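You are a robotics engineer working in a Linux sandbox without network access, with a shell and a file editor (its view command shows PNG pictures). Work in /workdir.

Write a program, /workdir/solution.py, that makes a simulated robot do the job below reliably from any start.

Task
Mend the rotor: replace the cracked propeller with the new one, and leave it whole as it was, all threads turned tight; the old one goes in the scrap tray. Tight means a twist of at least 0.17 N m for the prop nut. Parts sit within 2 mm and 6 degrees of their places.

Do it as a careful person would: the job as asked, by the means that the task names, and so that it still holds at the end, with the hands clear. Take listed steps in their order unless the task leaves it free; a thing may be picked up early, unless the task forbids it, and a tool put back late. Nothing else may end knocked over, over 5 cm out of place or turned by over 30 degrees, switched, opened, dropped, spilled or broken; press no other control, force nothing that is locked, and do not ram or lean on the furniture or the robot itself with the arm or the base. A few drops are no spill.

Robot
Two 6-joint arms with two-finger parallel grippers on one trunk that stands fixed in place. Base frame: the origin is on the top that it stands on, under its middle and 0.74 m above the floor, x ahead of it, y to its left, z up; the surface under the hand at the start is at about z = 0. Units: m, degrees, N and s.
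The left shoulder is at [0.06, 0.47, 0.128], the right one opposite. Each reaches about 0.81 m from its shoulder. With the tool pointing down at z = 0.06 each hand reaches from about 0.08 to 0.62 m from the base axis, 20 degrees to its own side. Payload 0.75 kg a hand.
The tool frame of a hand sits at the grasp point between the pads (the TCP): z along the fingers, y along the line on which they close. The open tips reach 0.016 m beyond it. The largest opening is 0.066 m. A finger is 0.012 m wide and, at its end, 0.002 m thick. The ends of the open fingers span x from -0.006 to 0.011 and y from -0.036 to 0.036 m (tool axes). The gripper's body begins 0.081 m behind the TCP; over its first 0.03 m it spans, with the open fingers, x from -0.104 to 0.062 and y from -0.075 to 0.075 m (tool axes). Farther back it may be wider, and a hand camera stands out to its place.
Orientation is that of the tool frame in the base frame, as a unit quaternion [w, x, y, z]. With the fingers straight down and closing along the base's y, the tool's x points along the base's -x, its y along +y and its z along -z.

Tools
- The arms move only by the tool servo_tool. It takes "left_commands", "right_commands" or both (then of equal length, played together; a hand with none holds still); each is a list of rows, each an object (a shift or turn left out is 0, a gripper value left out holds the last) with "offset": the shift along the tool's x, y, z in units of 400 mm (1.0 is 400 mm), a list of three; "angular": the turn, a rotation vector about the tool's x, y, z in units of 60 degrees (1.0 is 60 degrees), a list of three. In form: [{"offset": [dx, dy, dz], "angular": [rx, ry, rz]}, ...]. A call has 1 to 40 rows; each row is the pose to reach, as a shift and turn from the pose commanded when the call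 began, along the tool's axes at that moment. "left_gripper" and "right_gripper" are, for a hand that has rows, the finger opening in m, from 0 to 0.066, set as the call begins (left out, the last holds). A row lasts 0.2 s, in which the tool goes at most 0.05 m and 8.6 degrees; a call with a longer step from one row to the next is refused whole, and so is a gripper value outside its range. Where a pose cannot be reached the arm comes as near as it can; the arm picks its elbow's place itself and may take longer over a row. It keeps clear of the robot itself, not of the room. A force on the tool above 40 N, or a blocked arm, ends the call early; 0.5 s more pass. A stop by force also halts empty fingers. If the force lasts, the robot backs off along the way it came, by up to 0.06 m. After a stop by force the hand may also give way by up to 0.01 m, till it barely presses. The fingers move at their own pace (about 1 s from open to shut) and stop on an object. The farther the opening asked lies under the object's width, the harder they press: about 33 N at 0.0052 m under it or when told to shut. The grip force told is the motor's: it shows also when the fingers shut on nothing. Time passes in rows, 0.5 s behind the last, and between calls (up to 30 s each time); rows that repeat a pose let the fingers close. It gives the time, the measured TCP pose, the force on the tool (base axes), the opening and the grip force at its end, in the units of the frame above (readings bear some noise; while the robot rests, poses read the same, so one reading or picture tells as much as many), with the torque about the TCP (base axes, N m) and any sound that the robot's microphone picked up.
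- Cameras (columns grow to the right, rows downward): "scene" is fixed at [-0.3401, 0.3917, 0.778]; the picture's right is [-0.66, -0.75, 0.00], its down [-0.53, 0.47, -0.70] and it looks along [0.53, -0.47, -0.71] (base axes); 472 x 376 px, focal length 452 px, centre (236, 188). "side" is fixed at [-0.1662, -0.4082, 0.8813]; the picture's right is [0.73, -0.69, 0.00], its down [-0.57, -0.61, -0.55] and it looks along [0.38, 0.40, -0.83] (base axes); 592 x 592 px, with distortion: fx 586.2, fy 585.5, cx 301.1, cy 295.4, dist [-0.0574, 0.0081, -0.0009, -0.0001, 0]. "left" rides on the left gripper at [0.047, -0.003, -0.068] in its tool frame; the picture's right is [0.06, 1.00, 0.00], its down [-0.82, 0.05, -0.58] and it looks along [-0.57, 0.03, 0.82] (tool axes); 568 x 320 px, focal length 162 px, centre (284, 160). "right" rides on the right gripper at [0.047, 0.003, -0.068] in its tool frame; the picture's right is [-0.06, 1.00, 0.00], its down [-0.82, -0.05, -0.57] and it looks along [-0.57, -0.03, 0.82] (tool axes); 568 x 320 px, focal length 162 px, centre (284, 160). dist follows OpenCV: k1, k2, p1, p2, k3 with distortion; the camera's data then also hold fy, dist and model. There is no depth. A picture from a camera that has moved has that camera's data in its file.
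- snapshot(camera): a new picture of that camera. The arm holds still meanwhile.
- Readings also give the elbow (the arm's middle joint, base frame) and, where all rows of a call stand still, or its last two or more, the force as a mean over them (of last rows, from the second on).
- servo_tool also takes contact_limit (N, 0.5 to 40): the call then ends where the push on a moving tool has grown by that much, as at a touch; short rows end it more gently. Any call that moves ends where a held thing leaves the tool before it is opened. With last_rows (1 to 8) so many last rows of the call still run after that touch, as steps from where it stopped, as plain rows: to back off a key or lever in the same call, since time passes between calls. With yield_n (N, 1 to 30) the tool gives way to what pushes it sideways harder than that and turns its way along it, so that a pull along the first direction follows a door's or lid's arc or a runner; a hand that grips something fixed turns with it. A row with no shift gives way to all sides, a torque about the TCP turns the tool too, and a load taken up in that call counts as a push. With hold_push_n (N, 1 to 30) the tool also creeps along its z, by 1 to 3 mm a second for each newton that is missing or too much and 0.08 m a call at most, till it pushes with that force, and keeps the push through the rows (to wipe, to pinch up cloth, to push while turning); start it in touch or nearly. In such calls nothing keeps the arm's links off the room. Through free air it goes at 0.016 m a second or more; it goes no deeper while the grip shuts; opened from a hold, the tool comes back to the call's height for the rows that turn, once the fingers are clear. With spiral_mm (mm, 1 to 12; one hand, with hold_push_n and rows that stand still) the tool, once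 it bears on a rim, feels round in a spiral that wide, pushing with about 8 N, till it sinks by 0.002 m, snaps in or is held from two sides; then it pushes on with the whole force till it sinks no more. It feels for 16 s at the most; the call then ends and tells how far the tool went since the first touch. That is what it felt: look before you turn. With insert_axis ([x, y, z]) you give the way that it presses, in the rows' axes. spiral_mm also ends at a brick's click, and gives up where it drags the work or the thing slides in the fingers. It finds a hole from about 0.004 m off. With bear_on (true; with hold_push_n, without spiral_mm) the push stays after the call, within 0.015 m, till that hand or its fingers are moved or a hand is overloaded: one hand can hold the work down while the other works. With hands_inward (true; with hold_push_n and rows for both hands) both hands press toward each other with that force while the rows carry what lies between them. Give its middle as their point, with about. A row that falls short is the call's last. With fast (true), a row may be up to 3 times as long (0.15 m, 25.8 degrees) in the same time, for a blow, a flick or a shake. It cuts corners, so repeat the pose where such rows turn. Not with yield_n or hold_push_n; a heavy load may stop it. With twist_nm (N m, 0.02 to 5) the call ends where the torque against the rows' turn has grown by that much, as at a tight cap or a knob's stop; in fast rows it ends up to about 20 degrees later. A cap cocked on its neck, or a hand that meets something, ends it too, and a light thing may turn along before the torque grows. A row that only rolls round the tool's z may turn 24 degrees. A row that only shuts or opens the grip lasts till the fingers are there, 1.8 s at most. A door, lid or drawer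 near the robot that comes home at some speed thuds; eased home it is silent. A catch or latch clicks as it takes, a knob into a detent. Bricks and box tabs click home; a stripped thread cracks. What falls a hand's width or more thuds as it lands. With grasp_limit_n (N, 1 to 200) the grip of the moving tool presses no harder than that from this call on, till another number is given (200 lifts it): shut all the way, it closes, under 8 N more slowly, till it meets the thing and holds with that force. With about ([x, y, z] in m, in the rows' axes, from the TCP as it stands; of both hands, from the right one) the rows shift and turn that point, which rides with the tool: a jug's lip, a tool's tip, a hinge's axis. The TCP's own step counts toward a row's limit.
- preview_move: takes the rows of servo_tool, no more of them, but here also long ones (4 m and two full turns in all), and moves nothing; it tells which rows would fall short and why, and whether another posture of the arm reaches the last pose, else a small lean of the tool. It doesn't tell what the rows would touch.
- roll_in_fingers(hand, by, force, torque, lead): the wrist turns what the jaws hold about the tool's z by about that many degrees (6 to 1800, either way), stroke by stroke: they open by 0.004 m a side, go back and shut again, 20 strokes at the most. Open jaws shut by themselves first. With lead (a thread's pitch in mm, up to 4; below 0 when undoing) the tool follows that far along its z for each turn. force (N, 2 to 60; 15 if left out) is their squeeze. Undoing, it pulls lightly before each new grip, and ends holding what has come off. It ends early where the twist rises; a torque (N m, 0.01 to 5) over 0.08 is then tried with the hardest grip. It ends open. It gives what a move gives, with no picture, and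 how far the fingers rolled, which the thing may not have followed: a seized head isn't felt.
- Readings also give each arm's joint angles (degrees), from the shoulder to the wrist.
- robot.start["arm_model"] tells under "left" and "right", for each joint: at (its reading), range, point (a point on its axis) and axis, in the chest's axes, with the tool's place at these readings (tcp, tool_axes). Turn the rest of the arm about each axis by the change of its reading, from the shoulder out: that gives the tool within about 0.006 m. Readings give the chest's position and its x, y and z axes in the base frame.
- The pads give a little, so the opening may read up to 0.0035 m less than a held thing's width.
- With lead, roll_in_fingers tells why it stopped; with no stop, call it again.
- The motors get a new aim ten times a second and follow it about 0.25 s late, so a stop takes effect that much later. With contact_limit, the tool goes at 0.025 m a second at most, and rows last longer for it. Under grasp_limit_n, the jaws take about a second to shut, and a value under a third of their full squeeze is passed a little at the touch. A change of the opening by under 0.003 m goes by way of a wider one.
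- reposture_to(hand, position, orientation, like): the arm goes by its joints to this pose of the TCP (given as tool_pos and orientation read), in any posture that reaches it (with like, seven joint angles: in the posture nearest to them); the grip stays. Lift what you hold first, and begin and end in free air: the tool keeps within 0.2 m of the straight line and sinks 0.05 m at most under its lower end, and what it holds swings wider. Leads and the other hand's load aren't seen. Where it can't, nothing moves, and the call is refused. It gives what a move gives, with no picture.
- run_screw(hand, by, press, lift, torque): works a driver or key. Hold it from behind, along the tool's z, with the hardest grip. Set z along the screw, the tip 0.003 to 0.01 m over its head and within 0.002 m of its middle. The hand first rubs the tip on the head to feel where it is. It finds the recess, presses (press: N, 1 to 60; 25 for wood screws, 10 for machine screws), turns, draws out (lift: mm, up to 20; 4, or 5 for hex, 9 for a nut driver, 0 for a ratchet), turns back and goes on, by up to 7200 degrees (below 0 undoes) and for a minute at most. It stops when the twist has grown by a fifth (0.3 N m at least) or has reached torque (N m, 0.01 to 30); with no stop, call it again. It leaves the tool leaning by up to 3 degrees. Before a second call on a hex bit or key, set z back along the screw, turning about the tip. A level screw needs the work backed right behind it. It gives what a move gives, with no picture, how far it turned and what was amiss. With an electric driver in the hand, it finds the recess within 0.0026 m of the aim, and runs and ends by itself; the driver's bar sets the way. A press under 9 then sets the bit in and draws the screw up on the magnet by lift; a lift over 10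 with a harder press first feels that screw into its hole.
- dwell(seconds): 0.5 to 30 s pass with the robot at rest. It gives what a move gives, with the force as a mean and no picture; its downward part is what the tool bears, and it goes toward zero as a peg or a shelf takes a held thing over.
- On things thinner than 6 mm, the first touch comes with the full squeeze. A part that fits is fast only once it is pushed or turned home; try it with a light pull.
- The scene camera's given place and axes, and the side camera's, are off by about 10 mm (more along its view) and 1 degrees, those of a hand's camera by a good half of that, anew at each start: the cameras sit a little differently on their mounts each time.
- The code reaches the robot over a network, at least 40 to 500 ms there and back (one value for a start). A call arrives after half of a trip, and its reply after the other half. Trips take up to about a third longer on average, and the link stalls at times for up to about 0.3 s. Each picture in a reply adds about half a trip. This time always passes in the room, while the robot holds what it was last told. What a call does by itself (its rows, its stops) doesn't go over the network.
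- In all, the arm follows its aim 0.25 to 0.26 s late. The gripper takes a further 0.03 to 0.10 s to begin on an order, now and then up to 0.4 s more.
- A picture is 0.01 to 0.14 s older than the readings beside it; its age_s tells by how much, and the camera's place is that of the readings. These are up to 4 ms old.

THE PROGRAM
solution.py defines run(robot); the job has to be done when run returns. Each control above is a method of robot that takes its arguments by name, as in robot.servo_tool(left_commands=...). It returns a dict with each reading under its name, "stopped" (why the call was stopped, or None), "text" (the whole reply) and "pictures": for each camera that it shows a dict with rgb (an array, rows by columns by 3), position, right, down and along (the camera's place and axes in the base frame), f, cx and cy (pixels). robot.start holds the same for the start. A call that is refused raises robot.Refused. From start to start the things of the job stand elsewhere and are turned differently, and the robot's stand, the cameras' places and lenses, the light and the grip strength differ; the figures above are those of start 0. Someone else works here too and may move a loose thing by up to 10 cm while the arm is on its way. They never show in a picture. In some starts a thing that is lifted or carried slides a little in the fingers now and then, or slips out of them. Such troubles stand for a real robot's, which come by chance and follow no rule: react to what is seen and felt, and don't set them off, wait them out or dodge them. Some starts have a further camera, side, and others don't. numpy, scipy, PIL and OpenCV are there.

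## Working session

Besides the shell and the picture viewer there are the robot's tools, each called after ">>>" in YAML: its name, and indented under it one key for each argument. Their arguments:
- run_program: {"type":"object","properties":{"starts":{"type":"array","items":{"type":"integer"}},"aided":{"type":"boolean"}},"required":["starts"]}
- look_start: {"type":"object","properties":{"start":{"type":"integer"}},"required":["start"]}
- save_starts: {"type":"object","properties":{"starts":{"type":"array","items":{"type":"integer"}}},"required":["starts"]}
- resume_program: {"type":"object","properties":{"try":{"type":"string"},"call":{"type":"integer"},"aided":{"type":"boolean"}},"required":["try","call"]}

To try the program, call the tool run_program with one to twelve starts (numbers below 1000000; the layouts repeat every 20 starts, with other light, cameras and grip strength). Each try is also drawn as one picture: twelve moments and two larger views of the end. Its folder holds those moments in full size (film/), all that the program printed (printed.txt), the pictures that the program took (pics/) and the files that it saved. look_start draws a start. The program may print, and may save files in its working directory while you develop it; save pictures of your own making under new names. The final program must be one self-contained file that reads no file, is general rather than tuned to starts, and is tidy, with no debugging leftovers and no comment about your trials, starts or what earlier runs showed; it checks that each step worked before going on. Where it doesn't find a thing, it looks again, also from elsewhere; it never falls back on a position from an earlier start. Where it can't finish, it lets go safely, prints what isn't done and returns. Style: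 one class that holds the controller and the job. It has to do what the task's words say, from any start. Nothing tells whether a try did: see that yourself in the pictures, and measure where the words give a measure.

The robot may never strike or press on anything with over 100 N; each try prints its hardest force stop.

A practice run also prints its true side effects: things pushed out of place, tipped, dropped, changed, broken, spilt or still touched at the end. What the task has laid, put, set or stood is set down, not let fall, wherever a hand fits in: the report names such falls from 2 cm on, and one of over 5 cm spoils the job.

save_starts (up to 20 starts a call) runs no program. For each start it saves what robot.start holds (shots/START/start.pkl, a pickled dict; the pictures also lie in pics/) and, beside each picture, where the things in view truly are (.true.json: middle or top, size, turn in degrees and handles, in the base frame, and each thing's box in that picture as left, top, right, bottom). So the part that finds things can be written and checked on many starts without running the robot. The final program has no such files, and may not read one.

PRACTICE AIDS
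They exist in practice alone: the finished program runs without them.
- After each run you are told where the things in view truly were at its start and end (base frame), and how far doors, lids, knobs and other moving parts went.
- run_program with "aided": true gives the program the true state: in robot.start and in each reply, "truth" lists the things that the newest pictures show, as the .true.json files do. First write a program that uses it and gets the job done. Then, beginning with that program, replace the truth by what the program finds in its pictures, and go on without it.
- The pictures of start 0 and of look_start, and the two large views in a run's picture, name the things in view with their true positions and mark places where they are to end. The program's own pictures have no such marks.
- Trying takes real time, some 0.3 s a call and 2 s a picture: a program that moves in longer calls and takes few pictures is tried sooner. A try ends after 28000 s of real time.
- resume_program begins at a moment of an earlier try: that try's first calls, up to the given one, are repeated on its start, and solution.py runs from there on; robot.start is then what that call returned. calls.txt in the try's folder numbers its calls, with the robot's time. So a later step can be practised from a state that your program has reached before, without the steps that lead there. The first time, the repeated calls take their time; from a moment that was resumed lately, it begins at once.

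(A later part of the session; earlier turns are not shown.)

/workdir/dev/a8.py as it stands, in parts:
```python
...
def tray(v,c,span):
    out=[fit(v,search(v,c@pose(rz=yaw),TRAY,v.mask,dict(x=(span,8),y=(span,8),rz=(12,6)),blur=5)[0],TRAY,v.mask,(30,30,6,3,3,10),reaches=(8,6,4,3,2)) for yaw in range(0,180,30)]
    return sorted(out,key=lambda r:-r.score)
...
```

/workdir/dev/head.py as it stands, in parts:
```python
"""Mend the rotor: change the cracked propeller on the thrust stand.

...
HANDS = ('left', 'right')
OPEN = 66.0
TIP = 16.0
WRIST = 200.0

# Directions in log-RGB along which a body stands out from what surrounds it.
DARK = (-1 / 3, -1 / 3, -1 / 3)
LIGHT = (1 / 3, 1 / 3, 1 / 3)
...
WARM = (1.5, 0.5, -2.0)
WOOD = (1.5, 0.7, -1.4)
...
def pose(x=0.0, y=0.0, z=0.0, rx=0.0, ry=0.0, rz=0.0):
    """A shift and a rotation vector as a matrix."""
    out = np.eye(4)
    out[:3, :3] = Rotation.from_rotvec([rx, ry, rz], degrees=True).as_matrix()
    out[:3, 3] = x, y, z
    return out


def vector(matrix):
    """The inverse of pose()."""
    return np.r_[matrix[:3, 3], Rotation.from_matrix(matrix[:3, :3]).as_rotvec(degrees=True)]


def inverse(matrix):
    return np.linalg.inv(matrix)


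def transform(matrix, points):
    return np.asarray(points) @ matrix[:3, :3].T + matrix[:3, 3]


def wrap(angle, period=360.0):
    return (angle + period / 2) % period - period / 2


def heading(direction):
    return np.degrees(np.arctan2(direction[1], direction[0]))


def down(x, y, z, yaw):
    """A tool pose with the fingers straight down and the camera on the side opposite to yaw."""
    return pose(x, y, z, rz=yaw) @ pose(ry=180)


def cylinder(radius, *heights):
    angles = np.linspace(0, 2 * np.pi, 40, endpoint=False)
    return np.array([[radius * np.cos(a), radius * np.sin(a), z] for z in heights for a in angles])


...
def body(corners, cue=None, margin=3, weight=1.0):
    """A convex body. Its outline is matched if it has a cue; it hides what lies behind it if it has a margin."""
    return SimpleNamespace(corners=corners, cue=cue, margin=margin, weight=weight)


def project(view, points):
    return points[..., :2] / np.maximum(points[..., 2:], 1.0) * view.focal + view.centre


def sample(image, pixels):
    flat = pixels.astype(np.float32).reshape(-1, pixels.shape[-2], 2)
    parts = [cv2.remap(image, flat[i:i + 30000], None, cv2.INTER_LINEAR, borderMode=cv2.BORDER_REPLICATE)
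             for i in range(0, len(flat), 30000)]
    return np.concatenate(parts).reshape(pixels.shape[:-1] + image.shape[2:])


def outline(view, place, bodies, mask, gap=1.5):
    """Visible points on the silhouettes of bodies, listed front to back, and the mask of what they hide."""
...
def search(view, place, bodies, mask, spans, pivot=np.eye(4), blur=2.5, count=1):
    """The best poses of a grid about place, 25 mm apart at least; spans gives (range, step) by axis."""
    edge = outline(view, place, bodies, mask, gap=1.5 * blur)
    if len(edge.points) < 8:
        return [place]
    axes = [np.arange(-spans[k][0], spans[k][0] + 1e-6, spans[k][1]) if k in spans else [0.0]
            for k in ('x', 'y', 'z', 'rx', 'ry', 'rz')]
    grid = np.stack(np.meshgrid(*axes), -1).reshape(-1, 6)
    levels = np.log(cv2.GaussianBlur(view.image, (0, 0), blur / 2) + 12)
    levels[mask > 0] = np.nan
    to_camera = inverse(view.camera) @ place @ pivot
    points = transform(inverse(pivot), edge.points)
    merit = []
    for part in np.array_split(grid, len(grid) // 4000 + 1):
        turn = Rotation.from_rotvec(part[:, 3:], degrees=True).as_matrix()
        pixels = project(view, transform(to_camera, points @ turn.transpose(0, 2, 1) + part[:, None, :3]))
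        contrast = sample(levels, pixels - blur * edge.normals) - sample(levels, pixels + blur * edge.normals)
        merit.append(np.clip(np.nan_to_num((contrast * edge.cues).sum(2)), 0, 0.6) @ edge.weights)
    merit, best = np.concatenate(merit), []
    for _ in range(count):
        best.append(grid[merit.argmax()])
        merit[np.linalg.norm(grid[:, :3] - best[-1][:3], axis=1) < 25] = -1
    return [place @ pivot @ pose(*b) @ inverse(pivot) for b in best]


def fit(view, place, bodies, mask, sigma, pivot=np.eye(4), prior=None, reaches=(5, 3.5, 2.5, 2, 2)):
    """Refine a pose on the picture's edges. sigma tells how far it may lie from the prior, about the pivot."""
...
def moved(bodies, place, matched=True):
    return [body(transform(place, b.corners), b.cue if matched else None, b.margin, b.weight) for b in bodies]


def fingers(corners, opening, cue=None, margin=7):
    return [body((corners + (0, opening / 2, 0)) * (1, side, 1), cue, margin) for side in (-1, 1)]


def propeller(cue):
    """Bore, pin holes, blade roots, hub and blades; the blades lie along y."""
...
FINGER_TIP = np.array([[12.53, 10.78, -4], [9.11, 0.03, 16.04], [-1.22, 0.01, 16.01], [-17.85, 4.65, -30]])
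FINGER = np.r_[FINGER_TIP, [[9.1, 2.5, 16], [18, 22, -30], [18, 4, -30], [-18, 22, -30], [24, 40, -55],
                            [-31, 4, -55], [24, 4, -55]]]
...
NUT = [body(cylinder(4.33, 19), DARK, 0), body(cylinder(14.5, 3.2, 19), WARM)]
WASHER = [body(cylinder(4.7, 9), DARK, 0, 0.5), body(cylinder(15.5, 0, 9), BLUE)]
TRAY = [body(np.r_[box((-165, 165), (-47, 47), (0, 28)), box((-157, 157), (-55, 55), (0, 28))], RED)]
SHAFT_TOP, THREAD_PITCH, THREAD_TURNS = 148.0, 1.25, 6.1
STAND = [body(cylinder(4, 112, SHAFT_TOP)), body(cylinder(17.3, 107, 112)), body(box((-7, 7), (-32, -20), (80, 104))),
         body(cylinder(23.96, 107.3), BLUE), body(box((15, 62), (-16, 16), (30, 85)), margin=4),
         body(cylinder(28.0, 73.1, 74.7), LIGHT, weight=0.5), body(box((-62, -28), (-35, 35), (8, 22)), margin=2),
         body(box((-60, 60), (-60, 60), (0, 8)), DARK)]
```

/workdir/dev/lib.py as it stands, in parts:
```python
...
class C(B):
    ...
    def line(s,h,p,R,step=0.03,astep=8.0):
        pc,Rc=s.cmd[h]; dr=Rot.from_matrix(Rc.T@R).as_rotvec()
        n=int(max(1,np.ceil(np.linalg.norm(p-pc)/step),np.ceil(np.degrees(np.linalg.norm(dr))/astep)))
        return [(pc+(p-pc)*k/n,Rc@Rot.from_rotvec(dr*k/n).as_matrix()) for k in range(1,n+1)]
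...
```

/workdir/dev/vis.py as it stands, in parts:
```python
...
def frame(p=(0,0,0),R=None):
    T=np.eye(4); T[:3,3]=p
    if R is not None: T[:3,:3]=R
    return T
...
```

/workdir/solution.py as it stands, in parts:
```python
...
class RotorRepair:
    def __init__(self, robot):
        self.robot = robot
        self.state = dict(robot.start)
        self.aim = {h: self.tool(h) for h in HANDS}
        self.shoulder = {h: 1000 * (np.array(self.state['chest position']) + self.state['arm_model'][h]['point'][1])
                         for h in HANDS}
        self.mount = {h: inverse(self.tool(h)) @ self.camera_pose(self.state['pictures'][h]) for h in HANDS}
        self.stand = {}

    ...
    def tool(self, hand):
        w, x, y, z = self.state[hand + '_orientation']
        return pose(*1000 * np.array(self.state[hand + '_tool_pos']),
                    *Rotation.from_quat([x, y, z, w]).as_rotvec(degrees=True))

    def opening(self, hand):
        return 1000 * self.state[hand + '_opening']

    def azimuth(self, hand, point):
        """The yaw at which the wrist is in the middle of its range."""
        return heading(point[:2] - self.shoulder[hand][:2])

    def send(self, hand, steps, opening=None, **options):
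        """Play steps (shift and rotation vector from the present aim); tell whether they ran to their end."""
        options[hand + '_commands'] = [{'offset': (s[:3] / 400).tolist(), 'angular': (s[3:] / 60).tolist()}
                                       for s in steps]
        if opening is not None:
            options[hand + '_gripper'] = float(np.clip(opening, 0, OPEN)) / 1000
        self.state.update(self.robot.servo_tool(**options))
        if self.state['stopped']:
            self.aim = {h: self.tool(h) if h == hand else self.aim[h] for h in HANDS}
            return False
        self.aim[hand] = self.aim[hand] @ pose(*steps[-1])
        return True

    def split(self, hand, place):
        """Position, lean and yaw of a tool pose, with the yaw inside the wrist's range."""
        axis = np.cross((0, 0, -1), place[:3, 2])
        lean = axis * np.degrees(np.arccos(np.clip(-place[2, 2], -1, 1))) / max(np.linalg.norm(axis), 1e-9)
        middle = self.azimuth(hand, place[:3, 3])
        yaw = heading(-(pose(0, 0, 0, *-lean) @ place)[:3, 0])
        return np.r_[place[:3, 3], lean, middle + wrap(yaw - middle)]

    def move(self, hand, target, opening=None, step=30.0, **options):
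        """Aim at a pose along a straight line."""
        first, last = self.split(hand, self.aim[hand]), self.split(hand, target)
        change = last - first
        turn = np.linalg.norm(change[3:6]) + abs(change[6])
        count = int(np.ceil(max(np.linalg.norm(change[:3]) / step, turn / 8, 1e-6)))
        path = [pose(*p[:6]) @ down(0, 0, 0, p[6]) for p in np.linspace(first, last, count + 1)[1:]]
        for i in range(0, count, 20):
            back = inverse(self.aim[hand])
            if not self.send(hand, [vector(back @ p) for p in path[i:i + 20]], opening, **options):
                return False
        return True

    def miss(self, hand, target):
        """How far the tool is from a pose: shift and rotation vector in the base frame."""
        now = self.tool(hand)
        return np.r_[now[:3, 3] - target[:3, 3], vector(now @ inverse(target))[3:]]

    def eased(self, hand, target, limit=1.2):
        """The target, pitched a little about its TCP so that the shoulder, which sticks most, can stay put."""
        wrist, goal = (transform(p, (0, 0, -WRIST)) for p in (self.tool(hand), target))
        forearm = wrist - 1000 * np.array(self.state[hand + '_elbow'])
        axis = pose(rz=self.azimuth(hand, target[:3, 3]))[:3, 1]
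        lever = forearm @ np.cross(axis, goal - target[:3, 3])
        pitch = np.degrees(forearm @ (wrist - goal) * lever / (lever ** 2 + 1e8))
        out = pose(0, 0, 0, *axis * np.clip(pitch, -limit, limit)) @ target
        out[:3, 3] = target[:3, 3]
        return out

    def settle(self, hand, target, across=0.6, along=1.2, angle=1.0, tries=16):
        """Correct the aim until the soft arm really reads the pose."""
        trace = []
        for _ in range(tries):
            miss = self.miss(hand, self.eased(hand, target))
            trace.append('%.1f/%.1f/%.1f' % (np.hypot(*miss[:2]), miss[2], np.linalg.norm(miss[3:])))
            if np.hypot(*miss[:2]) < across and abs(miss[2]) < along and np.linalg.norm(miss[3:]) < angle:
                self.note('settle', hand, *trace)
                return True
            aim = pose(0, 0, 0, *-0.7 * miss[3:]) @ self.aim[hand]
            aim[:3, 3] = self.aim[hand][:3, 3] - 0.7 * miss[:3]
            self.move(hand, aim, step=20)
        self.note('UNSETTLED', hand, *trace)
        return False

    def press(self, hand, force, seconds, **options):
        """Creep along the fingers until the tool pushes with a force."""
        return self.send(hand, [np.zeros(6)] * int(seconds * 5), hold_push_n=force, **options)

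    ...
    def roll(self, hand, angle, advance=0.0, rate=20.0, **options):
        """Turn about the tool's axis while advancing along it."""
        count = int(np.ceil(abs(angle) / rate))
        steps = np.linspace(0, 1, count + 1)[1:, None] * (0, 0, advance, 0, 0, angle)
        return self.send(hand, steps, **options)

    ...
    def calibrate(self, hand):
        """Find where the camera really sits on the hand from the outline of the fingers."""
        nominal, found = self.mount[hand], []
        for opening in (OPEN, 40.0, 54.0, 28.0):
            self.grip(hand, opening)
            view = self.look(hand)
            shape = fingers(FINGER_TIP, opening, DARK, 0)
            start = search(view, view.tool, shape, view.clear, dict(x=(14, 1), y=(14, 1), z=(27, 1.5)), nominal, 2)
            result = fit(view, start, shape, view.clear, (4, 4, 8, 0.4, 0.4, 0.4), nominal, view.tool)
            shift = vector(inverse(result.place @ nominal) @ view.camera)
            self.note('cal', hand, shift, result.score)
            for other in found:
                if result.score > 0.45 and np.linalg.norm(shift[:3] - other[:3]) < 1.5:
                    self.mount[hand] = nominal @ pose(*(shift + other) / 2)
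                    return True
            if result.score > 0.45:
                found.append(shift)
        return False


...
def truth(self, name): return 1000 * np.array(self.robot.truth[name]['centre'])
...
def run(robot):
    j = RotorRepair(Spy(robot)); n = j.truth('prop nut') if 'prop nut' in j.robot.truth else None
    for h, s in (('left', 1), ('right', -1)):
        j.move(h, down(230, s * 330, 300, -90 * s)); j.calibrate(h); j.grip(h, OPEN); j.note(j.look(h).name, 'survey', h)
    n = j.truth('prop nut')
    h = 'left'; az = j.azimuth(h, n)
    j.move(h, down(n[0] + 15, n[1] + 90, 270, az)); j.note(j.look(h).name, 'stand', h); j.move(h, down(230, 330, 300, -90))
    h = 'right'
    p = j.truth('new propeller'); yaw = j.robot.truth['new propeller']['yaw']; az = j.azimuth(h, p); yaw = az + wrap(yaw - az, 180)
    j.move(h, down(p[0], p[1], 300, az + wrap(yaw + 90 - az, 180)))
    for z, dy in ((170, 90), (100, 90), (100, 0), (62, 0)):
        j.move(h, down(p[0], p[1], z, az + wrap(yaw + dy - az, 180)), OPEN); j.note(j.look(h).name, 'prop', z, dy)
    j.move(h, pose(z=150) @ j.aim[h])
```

View /workdir/pics/m.png

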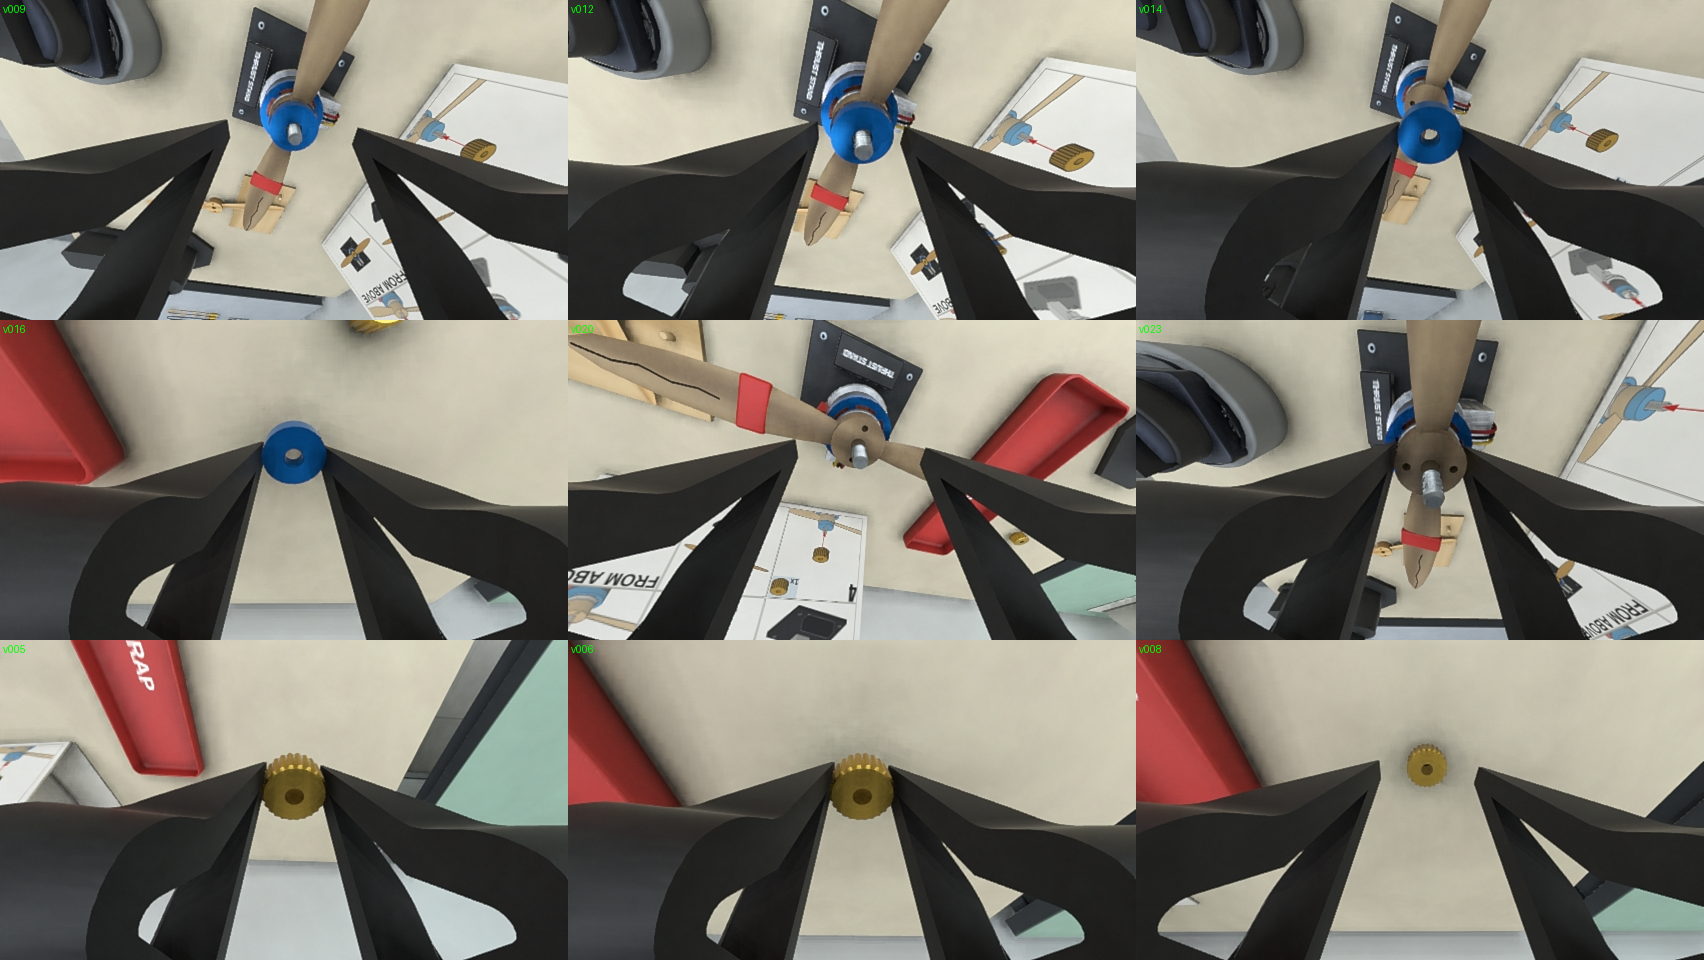

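```bash
cd /workdir; cp dev/head.py dev/head_old.py
python3 - <<'EOF'
s=open('dev/head.py').read()
s=s.replace("WRIST = 200.0\n","WRIST = 200.0\nREACH = 588.0\nCRUISE = 210.0\n")
s=s.replace('''def down(x, y, z, yaw):''','''def turned(place, rotation):
    """A pose turned about its own origin by a rotation vector in the base frame."""
    out = pose(0, 0, 0, *rotation) @ place
    out[:3, 3] = place[:3, 3]
    return out


def tilt(direction):
    """The rotation vector that leans the vertical over into a direction."""
    axis = np.cross((0, 0, 1), direction)
    return axis * np.degrees(np.arccos(np.clip(direction[2], -1, 1))) / max(np.linalg.norm(axis), 1e-9)


def down(x, y, z, yaw):''')
s=s.replace("edge = outline(view, place, bodies, mask, gap=1.5 * blur)","edge = outline(view, place, bodies, view.clear, gap=1.5 * blur)")
open('dev/head.py','w').write(s.rstrip('\n')+'\n')
EOF
cat > dev/job.py <<'EOF'
HOVER = SHAFT_TOP + 20
STROKE = 320.0


def part(name, bodies, width, height, seat, tips, offset, state):
    """A loose part. seat is the height of its underside on the stand; tips and offset place the fingertips on it."""
    return SimpleNamespace(name=name, bodies=bodies, width=width, height=height, seat=seat, tips=tips, offset=offset,
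                           bladed=len(bodies) > 2, state=state, place=None, grip=None)


class RotorRepair:
    def __init__(self, robot):
        self.robot = robot
        self.state = dict(robot.start)
        self.shoulder = {h: 1000 * (np.array(self.state['chest position']) + self.state['arm_model'][h]['point'][1])
                         for h in HANDS}
        self.level = {h: np.zeros(3) for h in HANDS}
        self.command = {h: self.reading(h) for h in HANDS}
        self.mount = {h: inverse(self.reading(h)) @ self.camera_pose(self.state['pictures'][h]) for h in HANDS}
        self.nut = part('prop nut', NUT, 29, 19, 134, 3.0, 0.0, 'on')
        self.washer = part('prop washer', WASHER, 31, 9, 125, 3.0, 3.0, 'on')
        self.old = part('cracked propeller', propeller(WARM), 33, 13, 112, 4.5, 3.0, 'on')
        self.new = part('new propeller', propeller(WOOD), 33, 13, 112, 3.5, 3.0, 'loose')
        self.stand, self.tray, self.spots, self.fitter = {}, None, [], None

    # ------------------------------------------------------------------ readings

    def reading(self, hand):
        w, x, y, z = self.state[hand + '_orientation']
        return pose(*1000 * np.array(self.state[hand + '_tool_pos']),
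                    *Rotation.from_quat([x, y, z, w]).as_rotvec(degrees=True))

    def azimuth(self, hand, place):
        """The yaw at which the wrist is in the middle of its range."""
        return heading(place[:2, 3] - self.shoulder[hand][:2])

    def levelled(self, hand, place, sign=1):
        """A pose as read, corrected for the hand's unread tilt; with sign -1, the way back."""
        return turned(place, sign * pose(rz=self.azimuth(hand, place))[:3, :3] @ self.level[hand])

    def tool(self, hand):
        return self.levelled(hand, self.reading(hand))

    def aim(self, hand):
        return self.levelled(hand, self.command[hand])

    def opening(self, hand):
        return 1000 * self.state[hand + '_opening']

    def reaches(self, hand, place):
        wrist = transform(self.levelled(hand, place, -1), (0, 0, -WRIST))
        return np.linalg.norm(wrist - self.shoulder[hand]) < REACH

    # ------------------------------------------------------------------ motion

    def send(self, hand, steps, opening=None, **options):
        """Play steps (shift and rotation vector from the present command); tell whether they ran to their end."""
        options[hand + '_commands'] = [{'offset': (s[:3] / 400).tolist(), 'angular': (s[3:] / 60).tolist()}
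                                       for s in steps]
        if opening is not None:
            options[hand + '_gripper'] = float(np.clip(opening, 0, OPEN)) / 1000
        self.state.update(self.robot.servo_tool(**options))
        if self.state['stopped'] or 'hold_push_n' in options:
            self.command[hand] = self.reading(hand)
        else:
            self.command[hand] = self.command[hand] @ pose(*steps[-1])
        return not self.state['stopped']

    def split(self, hand, place):
        """Position, lean and yaw of a tool pose, with the yaw inside the wrist's range."""
        lean, middle = tilt(-place[:3, 2]), self.azimuth(hand, place)
        return np.r_[place[:3, 3], lean, middle + wrap(heading(-turned(place, -lean)[:3, 0]) - middle)]

    def move(self, hand, target, opening=None, step=30.0):
        """Aim at a pose along a straight line."""
        first, last = self.split(hand, self.aim(hand)), self.split(hand, target)
        change = last - first
        turn = np.linalg.norm(change[3:6]) + abs(change[6])
        count = int(np.ceil(max(np.linalg.norm(change[:3]) / step, turn / 8, 1e-6)))
        path = [self.levelled(hand, pose(*p[:6]) @ down(0, 0, 0, p[6]), -1)
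                for p in np.linspace(first, last, count + 1)[1:]]
        for i in range(0, count, 20):
            back = inverse(self.command[hand])
            if not self.send(hand, [vector(back @ p) for p in path[i:i + 20]], opening):
                raise RuntimeError(self.state['stopped'])

    def travel(self, hand, target, opening=None):
        """Rise, cross above everything on the table, and come down to a pose."""
        first, last = (pose(z=max(0, CRUISE - p[2, 3])) @ p for p in (self.aim(hand), target))
        if np.linalg.norm(first[:2, 3] - last[:2, 3]) > 40:
            for place, end in ((first, self.aim(hand)), (last, target)):
                if place[2, 3] > end[2, 3] + 25 or (place is last and place[2, 3] > end[2, 3] and self.reaches(hand, place)):
                    self.move(hand, place, opening)
        self.move(hand, target, opening)

    def miss(self, hand, target):
        """How far the tool is from a pose: shift and rotation vector in the base frame."""
        now = self.tool(hand)
        return np.r_[now[:3, 3] - target[:3, 3], vector(now @ inverse(target))[3:]]

    def eased(self, hand, target, limit=1.2):
        """The target, pitched a little about its TCP so that the shoulder, which sticks most, can stay put."""
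        wrist, goal = (transform(p, (0, 0, -WRIST)) for p in (self.tool(hand), target))
        forearm = wrist - 1000 * np.array(self.state[hand + '_elbow'])
        axis = pose(rz=self.azimuth(hand, target))[:3, 1]
        lever = forearm @ np.cross(axis, goal - target[:3, 3])
        pitch = np.degrees(forearm @ (wrist - goal) * lever / (lever ** 2 + 1e8))
        return turned(target, axis * np.clip(pitch, -limit, limit))

    def settle(self, hand, target, across=0.6, along=1.2, stride=12.0, tries=18):
        """Correct the aim until the soft arm really reads the pose; give up where something is in the way."""
        self.trace = []  # DEV
        for _ in range(tries):
            miss = self.miss(hand, self.eased(hand, target))
            self.trace.append('%.1f/%.1f/%.1f' % (np.hypot(*miss[:2]), miss[2], np.linalg.norm(miss[3:])))  # DEV
            if np.hypot(*miss[:2]) < across and abs(miss[2]) < along and np.linalg.norm(miss[3:]) < 0.7 + across / 2:
                self.note('  settle', hand, *self.trace)
                return True
            aim = turned(self.aim(hand), -0.7 * miss[3:])
            if np.linalg.norm(aim[:3, 3] - self.tool(hand)[:3, 3]) > 22:
                break
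            self.move(hand, pose(*np.clip(-0.7 * miss[:3], -stride, stride)) @ aim)
        self.note('  UNSETTLED', hand, *self.trace)
        return False

    def press(self, hand, force, seconds, turns=(0.0,), **options):
        """Creep straight down until the tool pushes with a force, swinging through turns about the vertical."""
        axis = self.command[hand][:3, :3].T @ (0, 0, -1)
        angles = np.interp(np.linspace(0, 1, int(5 * seconds)), np.linspace(0, 1, len(turns)), turns)
        steps = [np.r_[0, 0, 0, angle * axis] for angle in angles]
        return self.send(hand, steps, hold_push_n=force, insert_axis=axis.tolist(), **options)

    def grip(self, hand, opening):
        self.send(hand, [np.zeros(6)], opening)

    def roll(self, hand, angle, advance=0.0, rate=20.0, **options):
        """Turn about the tool's axis while advancing along it."""
        count = int(np.ceil(abs(angle) / rate))
        return self.send(hand, np.linspace(0, 1, count + 1)[1:, None] * (0, 0, advance, 0, 0, angle), **options)

    def vantage(self, hand, place, distance, yaw):
        """A pose that points the fingers at a place from a distance, leaning as far as the reach demands."""
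        axis = pose(rz=self.azimuth(hand, place))[:3, 1]
        poses = [pose(*place[:3, 3], *-lean * axis) @ down(0, 0, distance, yaw) for lean in range(0, 46, 3)]
        return next((p for p in poses if self.reaches(hand, p)), poses[-1])

    def rest(self, hand):
        self.travel(hand, down(250, SIDE[hand] * 400, 290, -SIDE[hand] * 45), OPEN)

    # ------------------------------------------------------------------ seeing

    @staticmethod
    def camera_pose(picture):
        axes = np.c_[picture['right'], picture['down'], picture['along']]
        return pose(*1000 * np.array(picture['position']), *Rotation.from_matrix(axes).as_rotvec(degrees=True))

    def look(self, hand, held=None):
        """A new picture from a hand, with its camera's pose and a mask of its fingers and what they hold."""
        picture = self.robot.snapshot(camera=hand)['pictures'][hand]
        view = SimpleNamespace(image=picture['rgb'].astype(np.float32), focal=picture['f'],
                               centre=np.array([picture['cx'], picture['cy']]) - 0.5, tool=self.tool(hand))
        view.camera = view.tool @ self.mount[hand]
        view.clear = np.zeros(view.image.shape[:2], np.uint8)
        hiding = fingers(FINGER, self.opening(hand)) + (moved(held.bodies, held.grip, False) if held else [])
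        view.mask = outline(view, view.tool, hiding, view.clear).mask
        return view

    def calibrate(self, hand):
        """Find where the camera really sits on the hand from the outline of the fingers."""
        nominal, found = self.mount[hand], []
        for opening in (OPEN, 40.0, 54.0, 28.0):
            self.grip(hand, opening)
            view = self.look(hand)
            shape = fingers(FINGER_TIP, opening, DARK, 0)
            start = search(view, view.tool, shape, view.clear, dict(x=(14, 1), y=(14, 1), z=(27, 1.5)), nominal, 2)[0]
            result = fit(view, start, shape, view.clear, (4, 4, 8, 0.4, 0.4, 0.4), nominal, view.tool)
            shift = vector(inverse(result.place @ nominal) @ view.camera)
            self.note('cal', hand, shift, result.score)
            if result.score < 0.45:
                continue
            for other in found:
                if np.linalg.norm(shift[:3] - other[:3]) < 1.5:
                    self.mount[hand] = nominal @ pose(*(shift + other) / 2)
                    return
            found.append(shift)
        raise RuntimeError(f'the {hand} camera does not show its fingers clearly')

    def stand_model(self):
        """The stand with what is on it now, front to back."""
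        bodies = moved(NUT, pose(z=self.nut.seat)) if self.nut.state == 'on' else []
        top = max([p.seat + p.height for p in (self.washer, self.old, self.new) if p.state == 'on'] + [self.new.seat])
        bodies.append(body(cylinder(4, top, SHAFT_TOP)))
        if self.washer.state == 'on':
            bodies += moved(WASHER[1:], pose(z=self.washer.seat), self.nut.state != 'on')
        for item in (self.old, self.new):
            if item.state == 'on':
                bodies += moved(item.bodies[3:], pose(z=item.seat))
        return bodies + STAND[1:]

    def spot_stand(self, view, near, span):
        bodies, pivot, results = self.stand_model(), pose(z=140), []
        round_parts = (moved(NUT[1:], pose(z=self.nut.seat)) if self.nut.state == 'on' else []) + STAND[1:4]
        for place in search(view, near, round_parts, view.mask, dict(x=(span, 3), y=(span, 3)), blur=2, count=4):
            for yaw in (0, 90):
                start = search(view, place @ pose(rz=yaw), bodies, view.mask, dict(rx=(6, 2), ry=(6, 2), rz=(12, 4)),
                               pivot, 3)[0]
                results.append(fit(view, start, bodies, view.mask, (20, 20, 10, 4, 4, 10), pivot))
        return max(results, key=lambda r: r.score)

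    @staticmethod
    def spot_tray(view, near, span):
        spans = dict(x=(span, 8), y=(span, 8), rz=(12, 6))
        starts = [search(view, near @ pose(rz=yaw), TRAY, view.mask, spans, blur=5)[0] for yaw in range(0, 180, 30)]
        return max((fit(view, s, TRAY, view.mask, (30, 30, 6, 3, 3, 10), reaches=(8, 6, 4, 3, 2)) for s in starts),
                   key=lambda r: r.score)

    @staticmethod
    def spot_part(view, item, near, span):
        pivot, results = pose(z=item.height), []
        round_parts = [item.bodies[0], item.bodies[5 if item.bladed else 1]]
        for place in search(view, near, round_parts, view.mask, dict(x=(span, 2), y=(span, 2)), blur=1.5, count=6):
            for yaw in range(0, 180, 30) if item.bladed else [0]:
                spans = dict(x=(2, 2), y=(2, 2), rz=(15, 2)) if item.bladed else dict(x=(4, 1), y=(4, 1), z=(12, 4))
                start = search(view, place @ pose(rz=yaw), item.bodies, view.mask, spans, pivot, 2)[0]
                results.append(fit(view, start, item.bodies, view.mask, (10, 10, 8, 4, 4, 10), pivot, reaches=(3, 2)))
        return max(results, key=lambda r: r.score)

    def measure_stand(self, hand, heights):
        """Come down over the stand, measuring it and, as it stands upright, the hand's unread tilt."""
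        pivot = pose(z=140)
        for height in heights:
            top = self.stand[hand] @ pivot
            self.travel(hand, self.vantage(hand, top, height - 140, self.azimuth(hand, top)), OPEN)
            view, bodies = self.look(hand), self.stand_model()
            if height > 250:
                result = self.spot_stand(view, self.stand[hand], 75)
            else:
                start = search(view, self.stand[hand], bodies, view.mask, dict(x=(8, 1), y=(8, 1), z=(8, 2)), pivot, 2)
                result = fit(view, start[0], bodies, view.mask, (8, 8, 8, 2, 2, 3), pivot)
            self.note('stand', hand, view.name, vector(result.place @ pivot), result.score, result.shares)
            if result.score < 0.55:
                raise RuntimeError('the stand is not where it was seen')
            lean = tilt(result.place[:3, 2])
            self.level[hand] = self.level[hand] - pose(rz=-self.azimuth(hand, view.tool))[:3, :3] @ lean
            self.stand[hand] = turned(view.tool, -lean) @ inverse(view.tool) @ result.place
        self.note('  level', hand, self.level[hand], vector(self.stand[hand]))

    def measure_part(self, hand, item, span):
        """Refine the place of a loose part near the fingers; tell whether it is there."""
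        view, pivot = self.look(hand), pose(z=item.height)
        start = item.place
        spans = dict(x=(span, 1), y=(span, 1), z=(span, 2))
        start = search(view, start, item.bodies[:6], view.mask, spans, pivot, 1.5)[0]
        if item.bladed:
            start = search(view, start, item.bodies, view.mask, dict(rx=(6, 2), ry=(24, 4), rz=(6, 1)), pivot, 1.5)[0]
        sigma = (10, 10, 10, 3, 8, 5) if item.bladed else (10, 10, 10, 0.5, 0.5, 1)
        result = fit(view, start, item.bodies, view.mask, sigma, pivot)
        self.note('part', item.name, view.name, vector(result.place), result.score, result.shares, self.true(item))
        if result.score > 0.5:
            item.place = result.place
        return result.score > 0.5

    def measure_grip(self, hand, item):
        """See how a part sits in the fingers."""
        view, pivot = self.look(hand), pose(z=item.height / 2)
        start = search(view, view.tool @ item.grip, item.bodies, view.mask,
                       dict(y=(8, 1), z=(8, 1), rx=(16, 2)), pivot, 1.5)[0]
        result = fit(view, start, item.bodies, view.mask, (1, 5, 5, 8, 2, 2), pivot)
        self.note('grip', item.name, view.name, vector(inverse(view.tool @ item.grip) @ result.place), result.score, result.shares, self.true(item))
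        if result.score < 0.4:
            raise RuntimeError(f'the {item.name} does not show in the fingers')
        item.grip = inverse(view.tool) @ result.place

    def find_spots(self, hand):
        """Two bare patches of table to keep the nut and the washer on."""
        self.travel(hand, down(290, SIDE[hand] * 490, 270, 0), OPEN)
        view = self.look(hand)
        spots = np.array([(x, SIDE[hand] * y, 0) for x in range(310, 431, 15) for y in range(430, 581, 15)], float)
        disc = np.concatenate([cylinder(radius, 0) for radius in range(5, 60, 6)])
        pixels = project(view, transform(inverse(view.camera), spots[:, None] + disc))
        colours = sample(np.log(cv2.GaussianBlur(view.image, (0, 0), 1) + 12), pixels)
        colours -= np.median(colours, (0, 1))
        clutter = np.linalg.norm(colours - 0.6 * colours.mean(2, keepdims=True), axis=2).max(1)
        cost = np.maximum(clutter, 0.12) + 2e-4 * np.linalg.norm(spots - self.stand[hand][:3, 3], axis=1)
        first = cost.argmin()
        second = (cost + 10 * (np.linalg.norm(spots - spots[first], axis=1) < 70)).argmin()
        self.note('spots', view.name, spots[first], spots[second], clutter[[first, second]])
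        self.spots = [pose(*spots[first]), pose(*spots[second])]

    # ------------------------------------------------------------------ handling

    def facing(self, hand, item, place, turn=0.0):
        """The same place of a part, spun as far as its symmetry allows to suit the wrist."""
        angle = wrap(self.azimuth(hand, place) + turn - heading(place[:3, 1]))
        return place @ pose(rz=180 * round(angle / 180) if item.bladed else angle)

    def choose_grip(self, hand, item):
        """The pose of a part in the fingers, which lean as far as it takes to bring it over the shaft."""
        over = self.facing(hand, item, self.stand[hand] @ pose(z=HOVER))
        for lean in range(0, 22 if item.bladed else 1, 3):
            hold = pose(z=item.tips, rz=90) @ pose(ry=180 - lean) @ pose(x=-item.offset, z=-TIP)
            if self.reaches(hand, over @ hold):
                break
        self.note('lean', item.name, lean)
        item.grip = inverse(hold)

    def holds(self, hand, item):
        return -3.2 < self.opening(hand) - item.width < 0.0

    def carried(self, hand, item):
        return self.tool(hand) @ item.grip

    def height(self, hand, item):
        """The height of a held part's underside on the stand."""
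        return (inverse(self.stand[hand]) @ self.carried(hand, item))[2, 3]

    def seize(self, hand, item, place):
        """Close the fingers, which are open over a part, on it."""
        target = place @ inverse(item.grip)
        for _ in range(3):
            self.settle(hand, target, 0.8, 1.2)
            self.grip(hand, 0)
            miss = self.miss(hand, target)
            self.note('  seized', item.name, miss, *self.ft(hand))
            if self.holds(hand, item):
                item.grip = inverse(self.tool(hand)) @ pose(*miss[:2]) @ place
                return
            self.grip(hand, item.width + 13)
            self.move(hand, pose(z=10) @ self.aim(hand))
        raise RuntimeError(f'the fingers do not close on the {item.name}')

    def withdraw(self, hand, item, rise=45.0):
        """Let go of a part and lift the fingers clear of it."""
        self.grip(hand, item.width + 15)
        self.settle(hand, pose(z=rise) @ self.tool(hand), 4, rise / 2, stride=10)

    def lift_off(self, hand, item):
        """Draw a held part up off the shaft; tell whether it came."""
        target = pose(z=HOVER - self.height(hand, item)) @ self.tool(hand)
        self.settle(hand, target, 3, 10, stride=7)
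        self.note('lifted', item.name, self.height(hand, item), *self.ft(hand), self.true(item))
        return self.height(hand, item) > SHAFT_TOP + 6

    def take_off(self, hand, item):
        self.measure_stand(hand, [175])
        self.choose_grip(hand, item)
        place = self.facing(hand, item, self.stand[hand] @ pose(z=item.seat))
        self.move(hand, pose(z=170 - place[2, 3] - TIP) @ place @ inverse(item.grip), item.width + 13)
        self.seize(hand, item, place)
        if not self.lift_off(hand, item):
            raise RuntimeError(f'the {item.name} does not come off')
        item.state = 'held'

    def set_down(self, hand, item, place):
        self.measure_grip(hand, item)
        target = self.facing(hand, item, place) @ inverse(item.grip)
        self.travel(hand, pose(z=45) @ target)
        self.settle(hand, pose(z=22) @ target, 2.5, 6)
        self.press(hand, 3, 4)
        self.note('pressed', item.name, vector(self.carried(hand, item)), *self.ft(hand))
        item.place, item.state = self.carried(hand, item), 'loose'
        self.withdraw(hand, item)
        self.note('released', self.true(item))

    def pick_up(self, hand, item):
        self.travel(hand, self.vantage(hand, item.place, 170, self.azimuth(hand, item.place)), OPEN)
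        view = self.look(hand)
        result = self.spot_part(view, item, pose(*item.place[:3, 3]), 130)
        self.note('spot', item.name, view.name, vector(result.place), result.score, self.true(item))
        if result.score < 0.55:
            raise RuntimeError(f'the {item.name} is not where it was')
        item.place = result.place if item.bladed else pose(*result.place[:3, 3])
        self.choose_grip(hand, item)
        for rise, span in ((80, 14), (38, 8)):
            self.move(hand, pose(z=rise) @ self.facing(hand, item, item.place) @ inverse(item.grip))
            if not self.measure_part(hand, item, span):
                raise RuntimeError(f'the {item.name} has moved')
        self.grip(hand, item.width + 13)
        self.seize(hand, item, self.facing(hand, item, item.place))
        item.state = 'held'
        self.move(hand, pose(z=45) @ self.aim(hand), step=12)

    def put_on(self, hand, item, depth, turn=0.0):
        """Thread a held part on to the shaft until its underside is at a height."""
        def above(height):
            return self.facing(hand, item, self.stand[hand] @ pose(z=height), turn) @ inverse(item.grip)

        self.travel(hand, above(HOVER + 6))
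        self.measure_grip(hand, item)
        self.settle(hand, above(SHAFT_TOP + 4), 0.5, 2.0)
        self.note('  over', vector(inverse(self.stand[hand]) @ self.carried(hand, item)), self.true(item), self.look(hand).name)
        self.press(hand, 4, 4)
        self.note('  pushed', vector(inverse(self.stand[hand]) @ self.carried(hand, item)), *self.ft(hand), self.true(item), self.look(hand).name)
        if self.height(hand, item) > SHAFT_TOP - 3.5:
            self.press(hand, 8, 2, spiral_mm=4)
            self.note('  spiral', vector(inverse(self.stand[hand]) @ self.carried(hand, item)), *self.ft(hand), self.true(item), self.look(hand).name, self.state['text'][-300:])
        for _ in range(3):
            if self.height(hand, item) < depth + 1.5:
                break
            self.press(hand, 6, 5, (0, 6, -6, 6, -6, 0))
            self.note('  wiggled', vector(inverse(self.stand[hand]) @ self.carried(hand, item)), *self.ft(hand), self.true(item), self.look(hand).name)

    # ------------------------------------------------------------------ the job

    def survey(self):
        views = {}
        for hand in HANDS:
            self.move(hand, down(230, SIDE[hand] * 330, 300, -SIDE[hand] * 90))
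            self.calibrate(hand)
            self.grip(hand, OPEN)
            views[hand] = self.look(hand)
        stand = max((self.spot_stand(v, pose(220, 0), 200) for v in views.values()), key=lambda r: r.score)
        self.stand = {h: pose(*stand.place[:2, 3], rz=heading(stand.place[:3, 0])) for h in HANDS}
        self.tray = self.spot_tray(views['left'], pose(250, 260), 200).place
        self.new.place = self.spot_part(views['right'], self.new, pose(200, -270), 260).place
        self.fitter = min(HANDS, key=lambda h: np.linalg.norm(stand.place[:2, 3] - self.shoulder[h][:2]))
        self.note('survey', vector(stand.place), stand.score, vector(self.tray), vector(self.new.place), self.fitter)
        self.find_spots(self.fitter)
        self.rest(self.fitter)
        for hand in sorted(HANDS, key=lambda h: h == self.fitter):
            self.measure_stand(hand, [270, 205, 175])
            if hand != self.fitter:
                self.rest(hand)

    def take_nut(self, hand, height, turn):
        self.choose_grip(hand, self.nut)
        place = self.facing(hand, self.nut, self.stand[hand] @ pose(z=height), turn)
        target = place @ inverse(self.nut.grip)
        self.roll(hand, self.split(hand, self.aim(hand))[6] - self.split(hand, target)[6])
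        self.seize(hand, self.nut, place)

    def remove_nut(self):
        hand, nut = self.fitter, self.nut
        rise = THREAD_PITCH * STROKE / 360
        self.grip(hand, nut.width + 15)
        for stroke in range(11):
            self.take_nut(hand, nut.seat + min(stroke * rise, THREAD_PITCH * THREAD_TURNS), -STROKE / 2)
            self.roll(hand, -STROKE, -rise)
            self.note('  turned', self.height(hand, nut), *self.ft(hand), self.true(nut))
            if (stroke + 1) * STROKE > 360 * THREAD_TURNS:
                aim = self.aim(hand)
                if self.lift_off(hand, nut):
                    nut.state = 'held'
                    break
                self.move(hand, aim)
            self.grip(hand, nut.width + 15)
        self.set_down(hand, nut, self.spots[0])

    def remove_washer(self):
        self.take_off(self.fitter, self.washer)
        self.set_down(self.fitter, self.washer, self.spots[1])

    def scrap_propeller(self):
        hand, old = 'left', self.old
        if self.fitter != hand:
            self.rest(self.fitter)
        self.take_off(hand, old)
        level = self.carried(hand, old)
        level[:3, 3] = max(level[0, 3], 170), level[1, 3] + 90, CRUISE - 10
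        self.move(hand, level @ inverse(old.grip))
        level[:2, 3] = self.tray[:2, 3]
        self.move(hand, level @ inverse(old.grip))
        view = self.look(hand, old)
        result = self.spot_tray(view, pose(*self.tray[:2, 3]), 120)
        self.note('tray', view.name, vector(result.place), result.score)
        self.tray = result.place
        place = pose(*self.tray[:3, 3], rz=heading(self.tray[:3, 0]) + 90) @ pose(z=4)
        self.move(hand, pose(z=CRUISE - 10) @ self.facing(hand, old, place) @ inverse(old.grip))
        self.set_down(hand, old, place)
        self.rest(hand)

    def fit_propeller(self):
        hand, new = 'right', self.new
        self.measure_stand(hand, [175])
        self.pick_up(hand, new)
        self.measure_grip(hand, new)
        yaw = heading(self.carried(hand, new)[:3, 0])
        self.move(hand, pose(190, -270, CRUISE - 10, rz=yaw) @ inverse(new.grip))
        self.move(hand, pose(190, -270, CRUISE - 10, rz=0) @ inverse(new.grip))
        self.put_on(hand, new, new.seat)
        self.withdraw(hand, new)
        new.state = 'on'
        self.note('placed', self.true(new))
        if self.fitter != hand:
            self.rest(hand)

    def fit_washer(self):
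        hand = self.fitter
        self.measure_stand(hand, [175])
        self.pick_up(hand, self.washer)
        self.put_on(hand, self.washer, self.washer.seat)
        self.withdraw(hand, self.washer)
        self.washer.state = 'on'
        self.note('placed', self.true(self.washer))

    def fit_nut(self):
        hand, nut = self.fitter, self.nut
        self.measure_stand(hand, [175])
        self.pick_up(hand, nut)
        top = nut.seat + THREAD_PITCH * THREAD_TURNS
        rise = THREAD_PITCH * STROKE / 360
        self.put_on(hand, nut, top, STROKE / 2)
        for stroke in range(12):
            if stroke:
                self.grip(hand, nut.width + 15)
                self.take_nut(hand, max(top - stroke * rise, nut.seat), STROKE / 2)
            free = self.roll(hand, STROKE, rise, rate=10, twist_nm=0.1, **(dict(hold_push_n=3) if stroke < 2 else {}))
            self.note('  turned', self.height(hand, nut), *self.ft(hand), self.true(nut), self.look(hand).name)
            if not free:
                break
        for k in range(14):
            self.roll(hand, 2.0)
            self.note('  tighten', self.height(hand, nut), *self.ft(hand), self.true(nut))
        self.withdraw(hand, nut)
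        nut.state = 'on'
        self.measure_stand(hand, [190])
        self.rest(hand)

    def run(self):
        for step in (self.survey, self.remove_nut, self.remove_washer, self.scrap_propeller, self.fit_propeller,
                     self.fit_washer, self.fit_nut):
            self.note('=====', step.__name__)
            step()
EOF
sed -i "s/^HANDS = .*/HANDS = ('left', 'right')\nSIDE = {'left': 1, 'right': -1}/" dev/head.py
cat > dev/dbg.py <<'EOF'


import pickle, traceback
from PIL import Image
np.set_printoptions(precision=2, suppress=True, linewidth=220)
LOG = open('log.txt', 'w')
TEXT = open('text.txt', 'w')
class Spy:
    def __init__(s, robot):
        s.r = robot; s.start = robot.start; s.Refused = robot.Refused; s.truth = {}; s.n = 0; s.take(robot.start); s.calls = 0
    def take(s, o):
        for t in o.get('truth') or []:
            if 'centre' in t: s.truth[t['name']] = t
    def __getattr__(s, k):
        def call(**a):
            o = getattr(s.r, k)(**a); s.take(o); s.calls += 1
            lines = [l for l in (o.get('text') or '').split('\n') if not l.startswith(('left_', 'right_', 'chest', 't:', 'left joints', 'right joints', 'stops so'))]
            print(s.calls, k, {x: y for x, y in a.items() if 'commands' not in x}, o.get('t'), lines, file=TEXT, flush=True)
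            if k != 'snapshot' and lines: print('   [%d] TEXT' % s.calls, ' | '.join(lines)[:330], file=LOG, flush=True)
            elif o.get('stopped'): print('   [%d] STOP' % s.calls, o['stopped'], file=LOG, flush=True)
            return o
        return call
def note(self, *a):
    print('[%d %.0fs]' % (self.robot.calls, self.state['t']), *[('%.2f' % x if isinstance(x, float) else x) for x in a], file=LOG, flush=True)
RotorRepair.note = note
_look = RotorRepair.look
def look(self, hand, *a):
    v = _look(self, hand, *a); self.robot.n += 1; v.name = 'v%03d' % self.robot.n
    Image.fromarray(v.image.astype(np.uint8)).save(v.name + '.png')
    parts = {p.name: dict(state=p.state, place=p.place, grip=p.grip) for p in (self.nut, self.washer, self.old, self.new)}
    pickle.dump(dict(focal=v.focal, centre=v.centre, tool=v.tool, camera=v.camera, hand=hand, opening=self.opening(hand), truth=dict(self.robot.truth), stand=dict(self.stand), parts=parts, calls=self.robot.calls), open(v.name + '.pkl', 'wb'))
    return v
RotorRepair.look = look
def true(self, item):
    t = self.robot.truth.get(item.name)
    return 'true(%d,%d,%d y%d t%d)' % (*np.rint(1000 * np.array(t['centre'])), t['yaw'], t['tilt']) if t else ''
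RotorRepair.true = true
def ft(self, h): return 'F', np.round(self.state[h + '_wrist_force']), 'Tz %.2f' % self.state[h + '_torque'][2], 'w %.1f' % self.opening(h), 'j6 %.1f' % self.state[h + '_joint angles'][6]
RotorRepair.ft = ft


def run(robot):
    job = RotorRepair(Spy(robot))
    try:
        job.run()
    except Exception:
        print(traceback.format_exc()[-600:]); print(traceback.format_exc(), file=LOG, flush=True)
EOF
cat dev/mk.sh; dev/mk.sh head.py job.py dbg.py; python3 -c "import ast;ast.parse(open('/workdir/solution.py').read())"
```

```text
#!/bin/bash
cd /workdir/dev; cat "$@" > ../solution.py; python3 -m py_compile ../solution.py
```

>>> run_program:
  starts: [0]
  aided: true

```text
start 0: the program ran to its end; ended at 233 s after 156 calls; force stops 0; side effects: none; picture: runs/014_start0/film.png
truly, at the start (base frame, m): new propeller middle [0.142, -0.246, 0.007], turned -161.0 degrees; prop washer middle [0.2, 0.01, 0.13], turned -90.0 degrees; prop nut middle [0.2, 0.01, 0.144], turned -90.0 degrees; cracked propeller middle [0.2, 0.01, 0.119], turned -90.0 degrees; scrap tray top [0.255, 0.26, 0.004], turned -90.0 degrees; leaflet middle [0.494, -0.093, 0.133], turned -84.0 degrees; scrap tray middle [0.255, 0.26, 0.014], turned -90.0 degrees; peg board middle [0.23, -0.23, 0.008], turned -90.0 degrees
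truly, at the end (base frame, m): new propeller middle [0.142, -0.246, 0.007], turned -161.0 degrees; prop washer middle [0.379, -0.434, 0.005], turned -159.0 degrees; prop nut middle [0.312, -0.428, 0.01], turned 103.0 degrees; cracked propeller middle [0.2, 0.01, 0.119], turned -92.0 degrees; scrap tray top [0.255, 0.26, 0.004], turned -90.0 degrees; peg board middle [0.23, -0.23, 0.008], turned -90.0 degrees; scrap tray middle [0.255, 0.26, 0.014], turned -90.0 degrees; leaflet middle [0.494, -0.093, 0.133], turned -84.0 degrees
 self.lift_off(hand, item):
           ~~~~~~~~~~~~~^^^^^^^^^^^^
  File "solution.py", line 580, in lift_off
    self.settle(hand, target, 3, 10, stride=7)
    ~~~~~~~~~~~^^^^^^^^^^^^^^^^^^^^^^^^^^^^^^^
  File "solution.py", line 362, in settle
    self.move(hand, pose(*np.clip(-0.7 * miss[:3], -stride, stride)) @ aim)
    ~~~~~~~~~^^^^^^^^^^^^^^^^^^^^^^^^^^^^^^^^^^^^^^^^^^^^^^^^^^^^^^^^^^^^^^
  File "solution.py", line 325, in move
    raise RuntimeError(self.state['stopped'])
RuntimeError: stopped in row 1 (left hand): the held thing left the tool; the commanded pose is now the measured one
```

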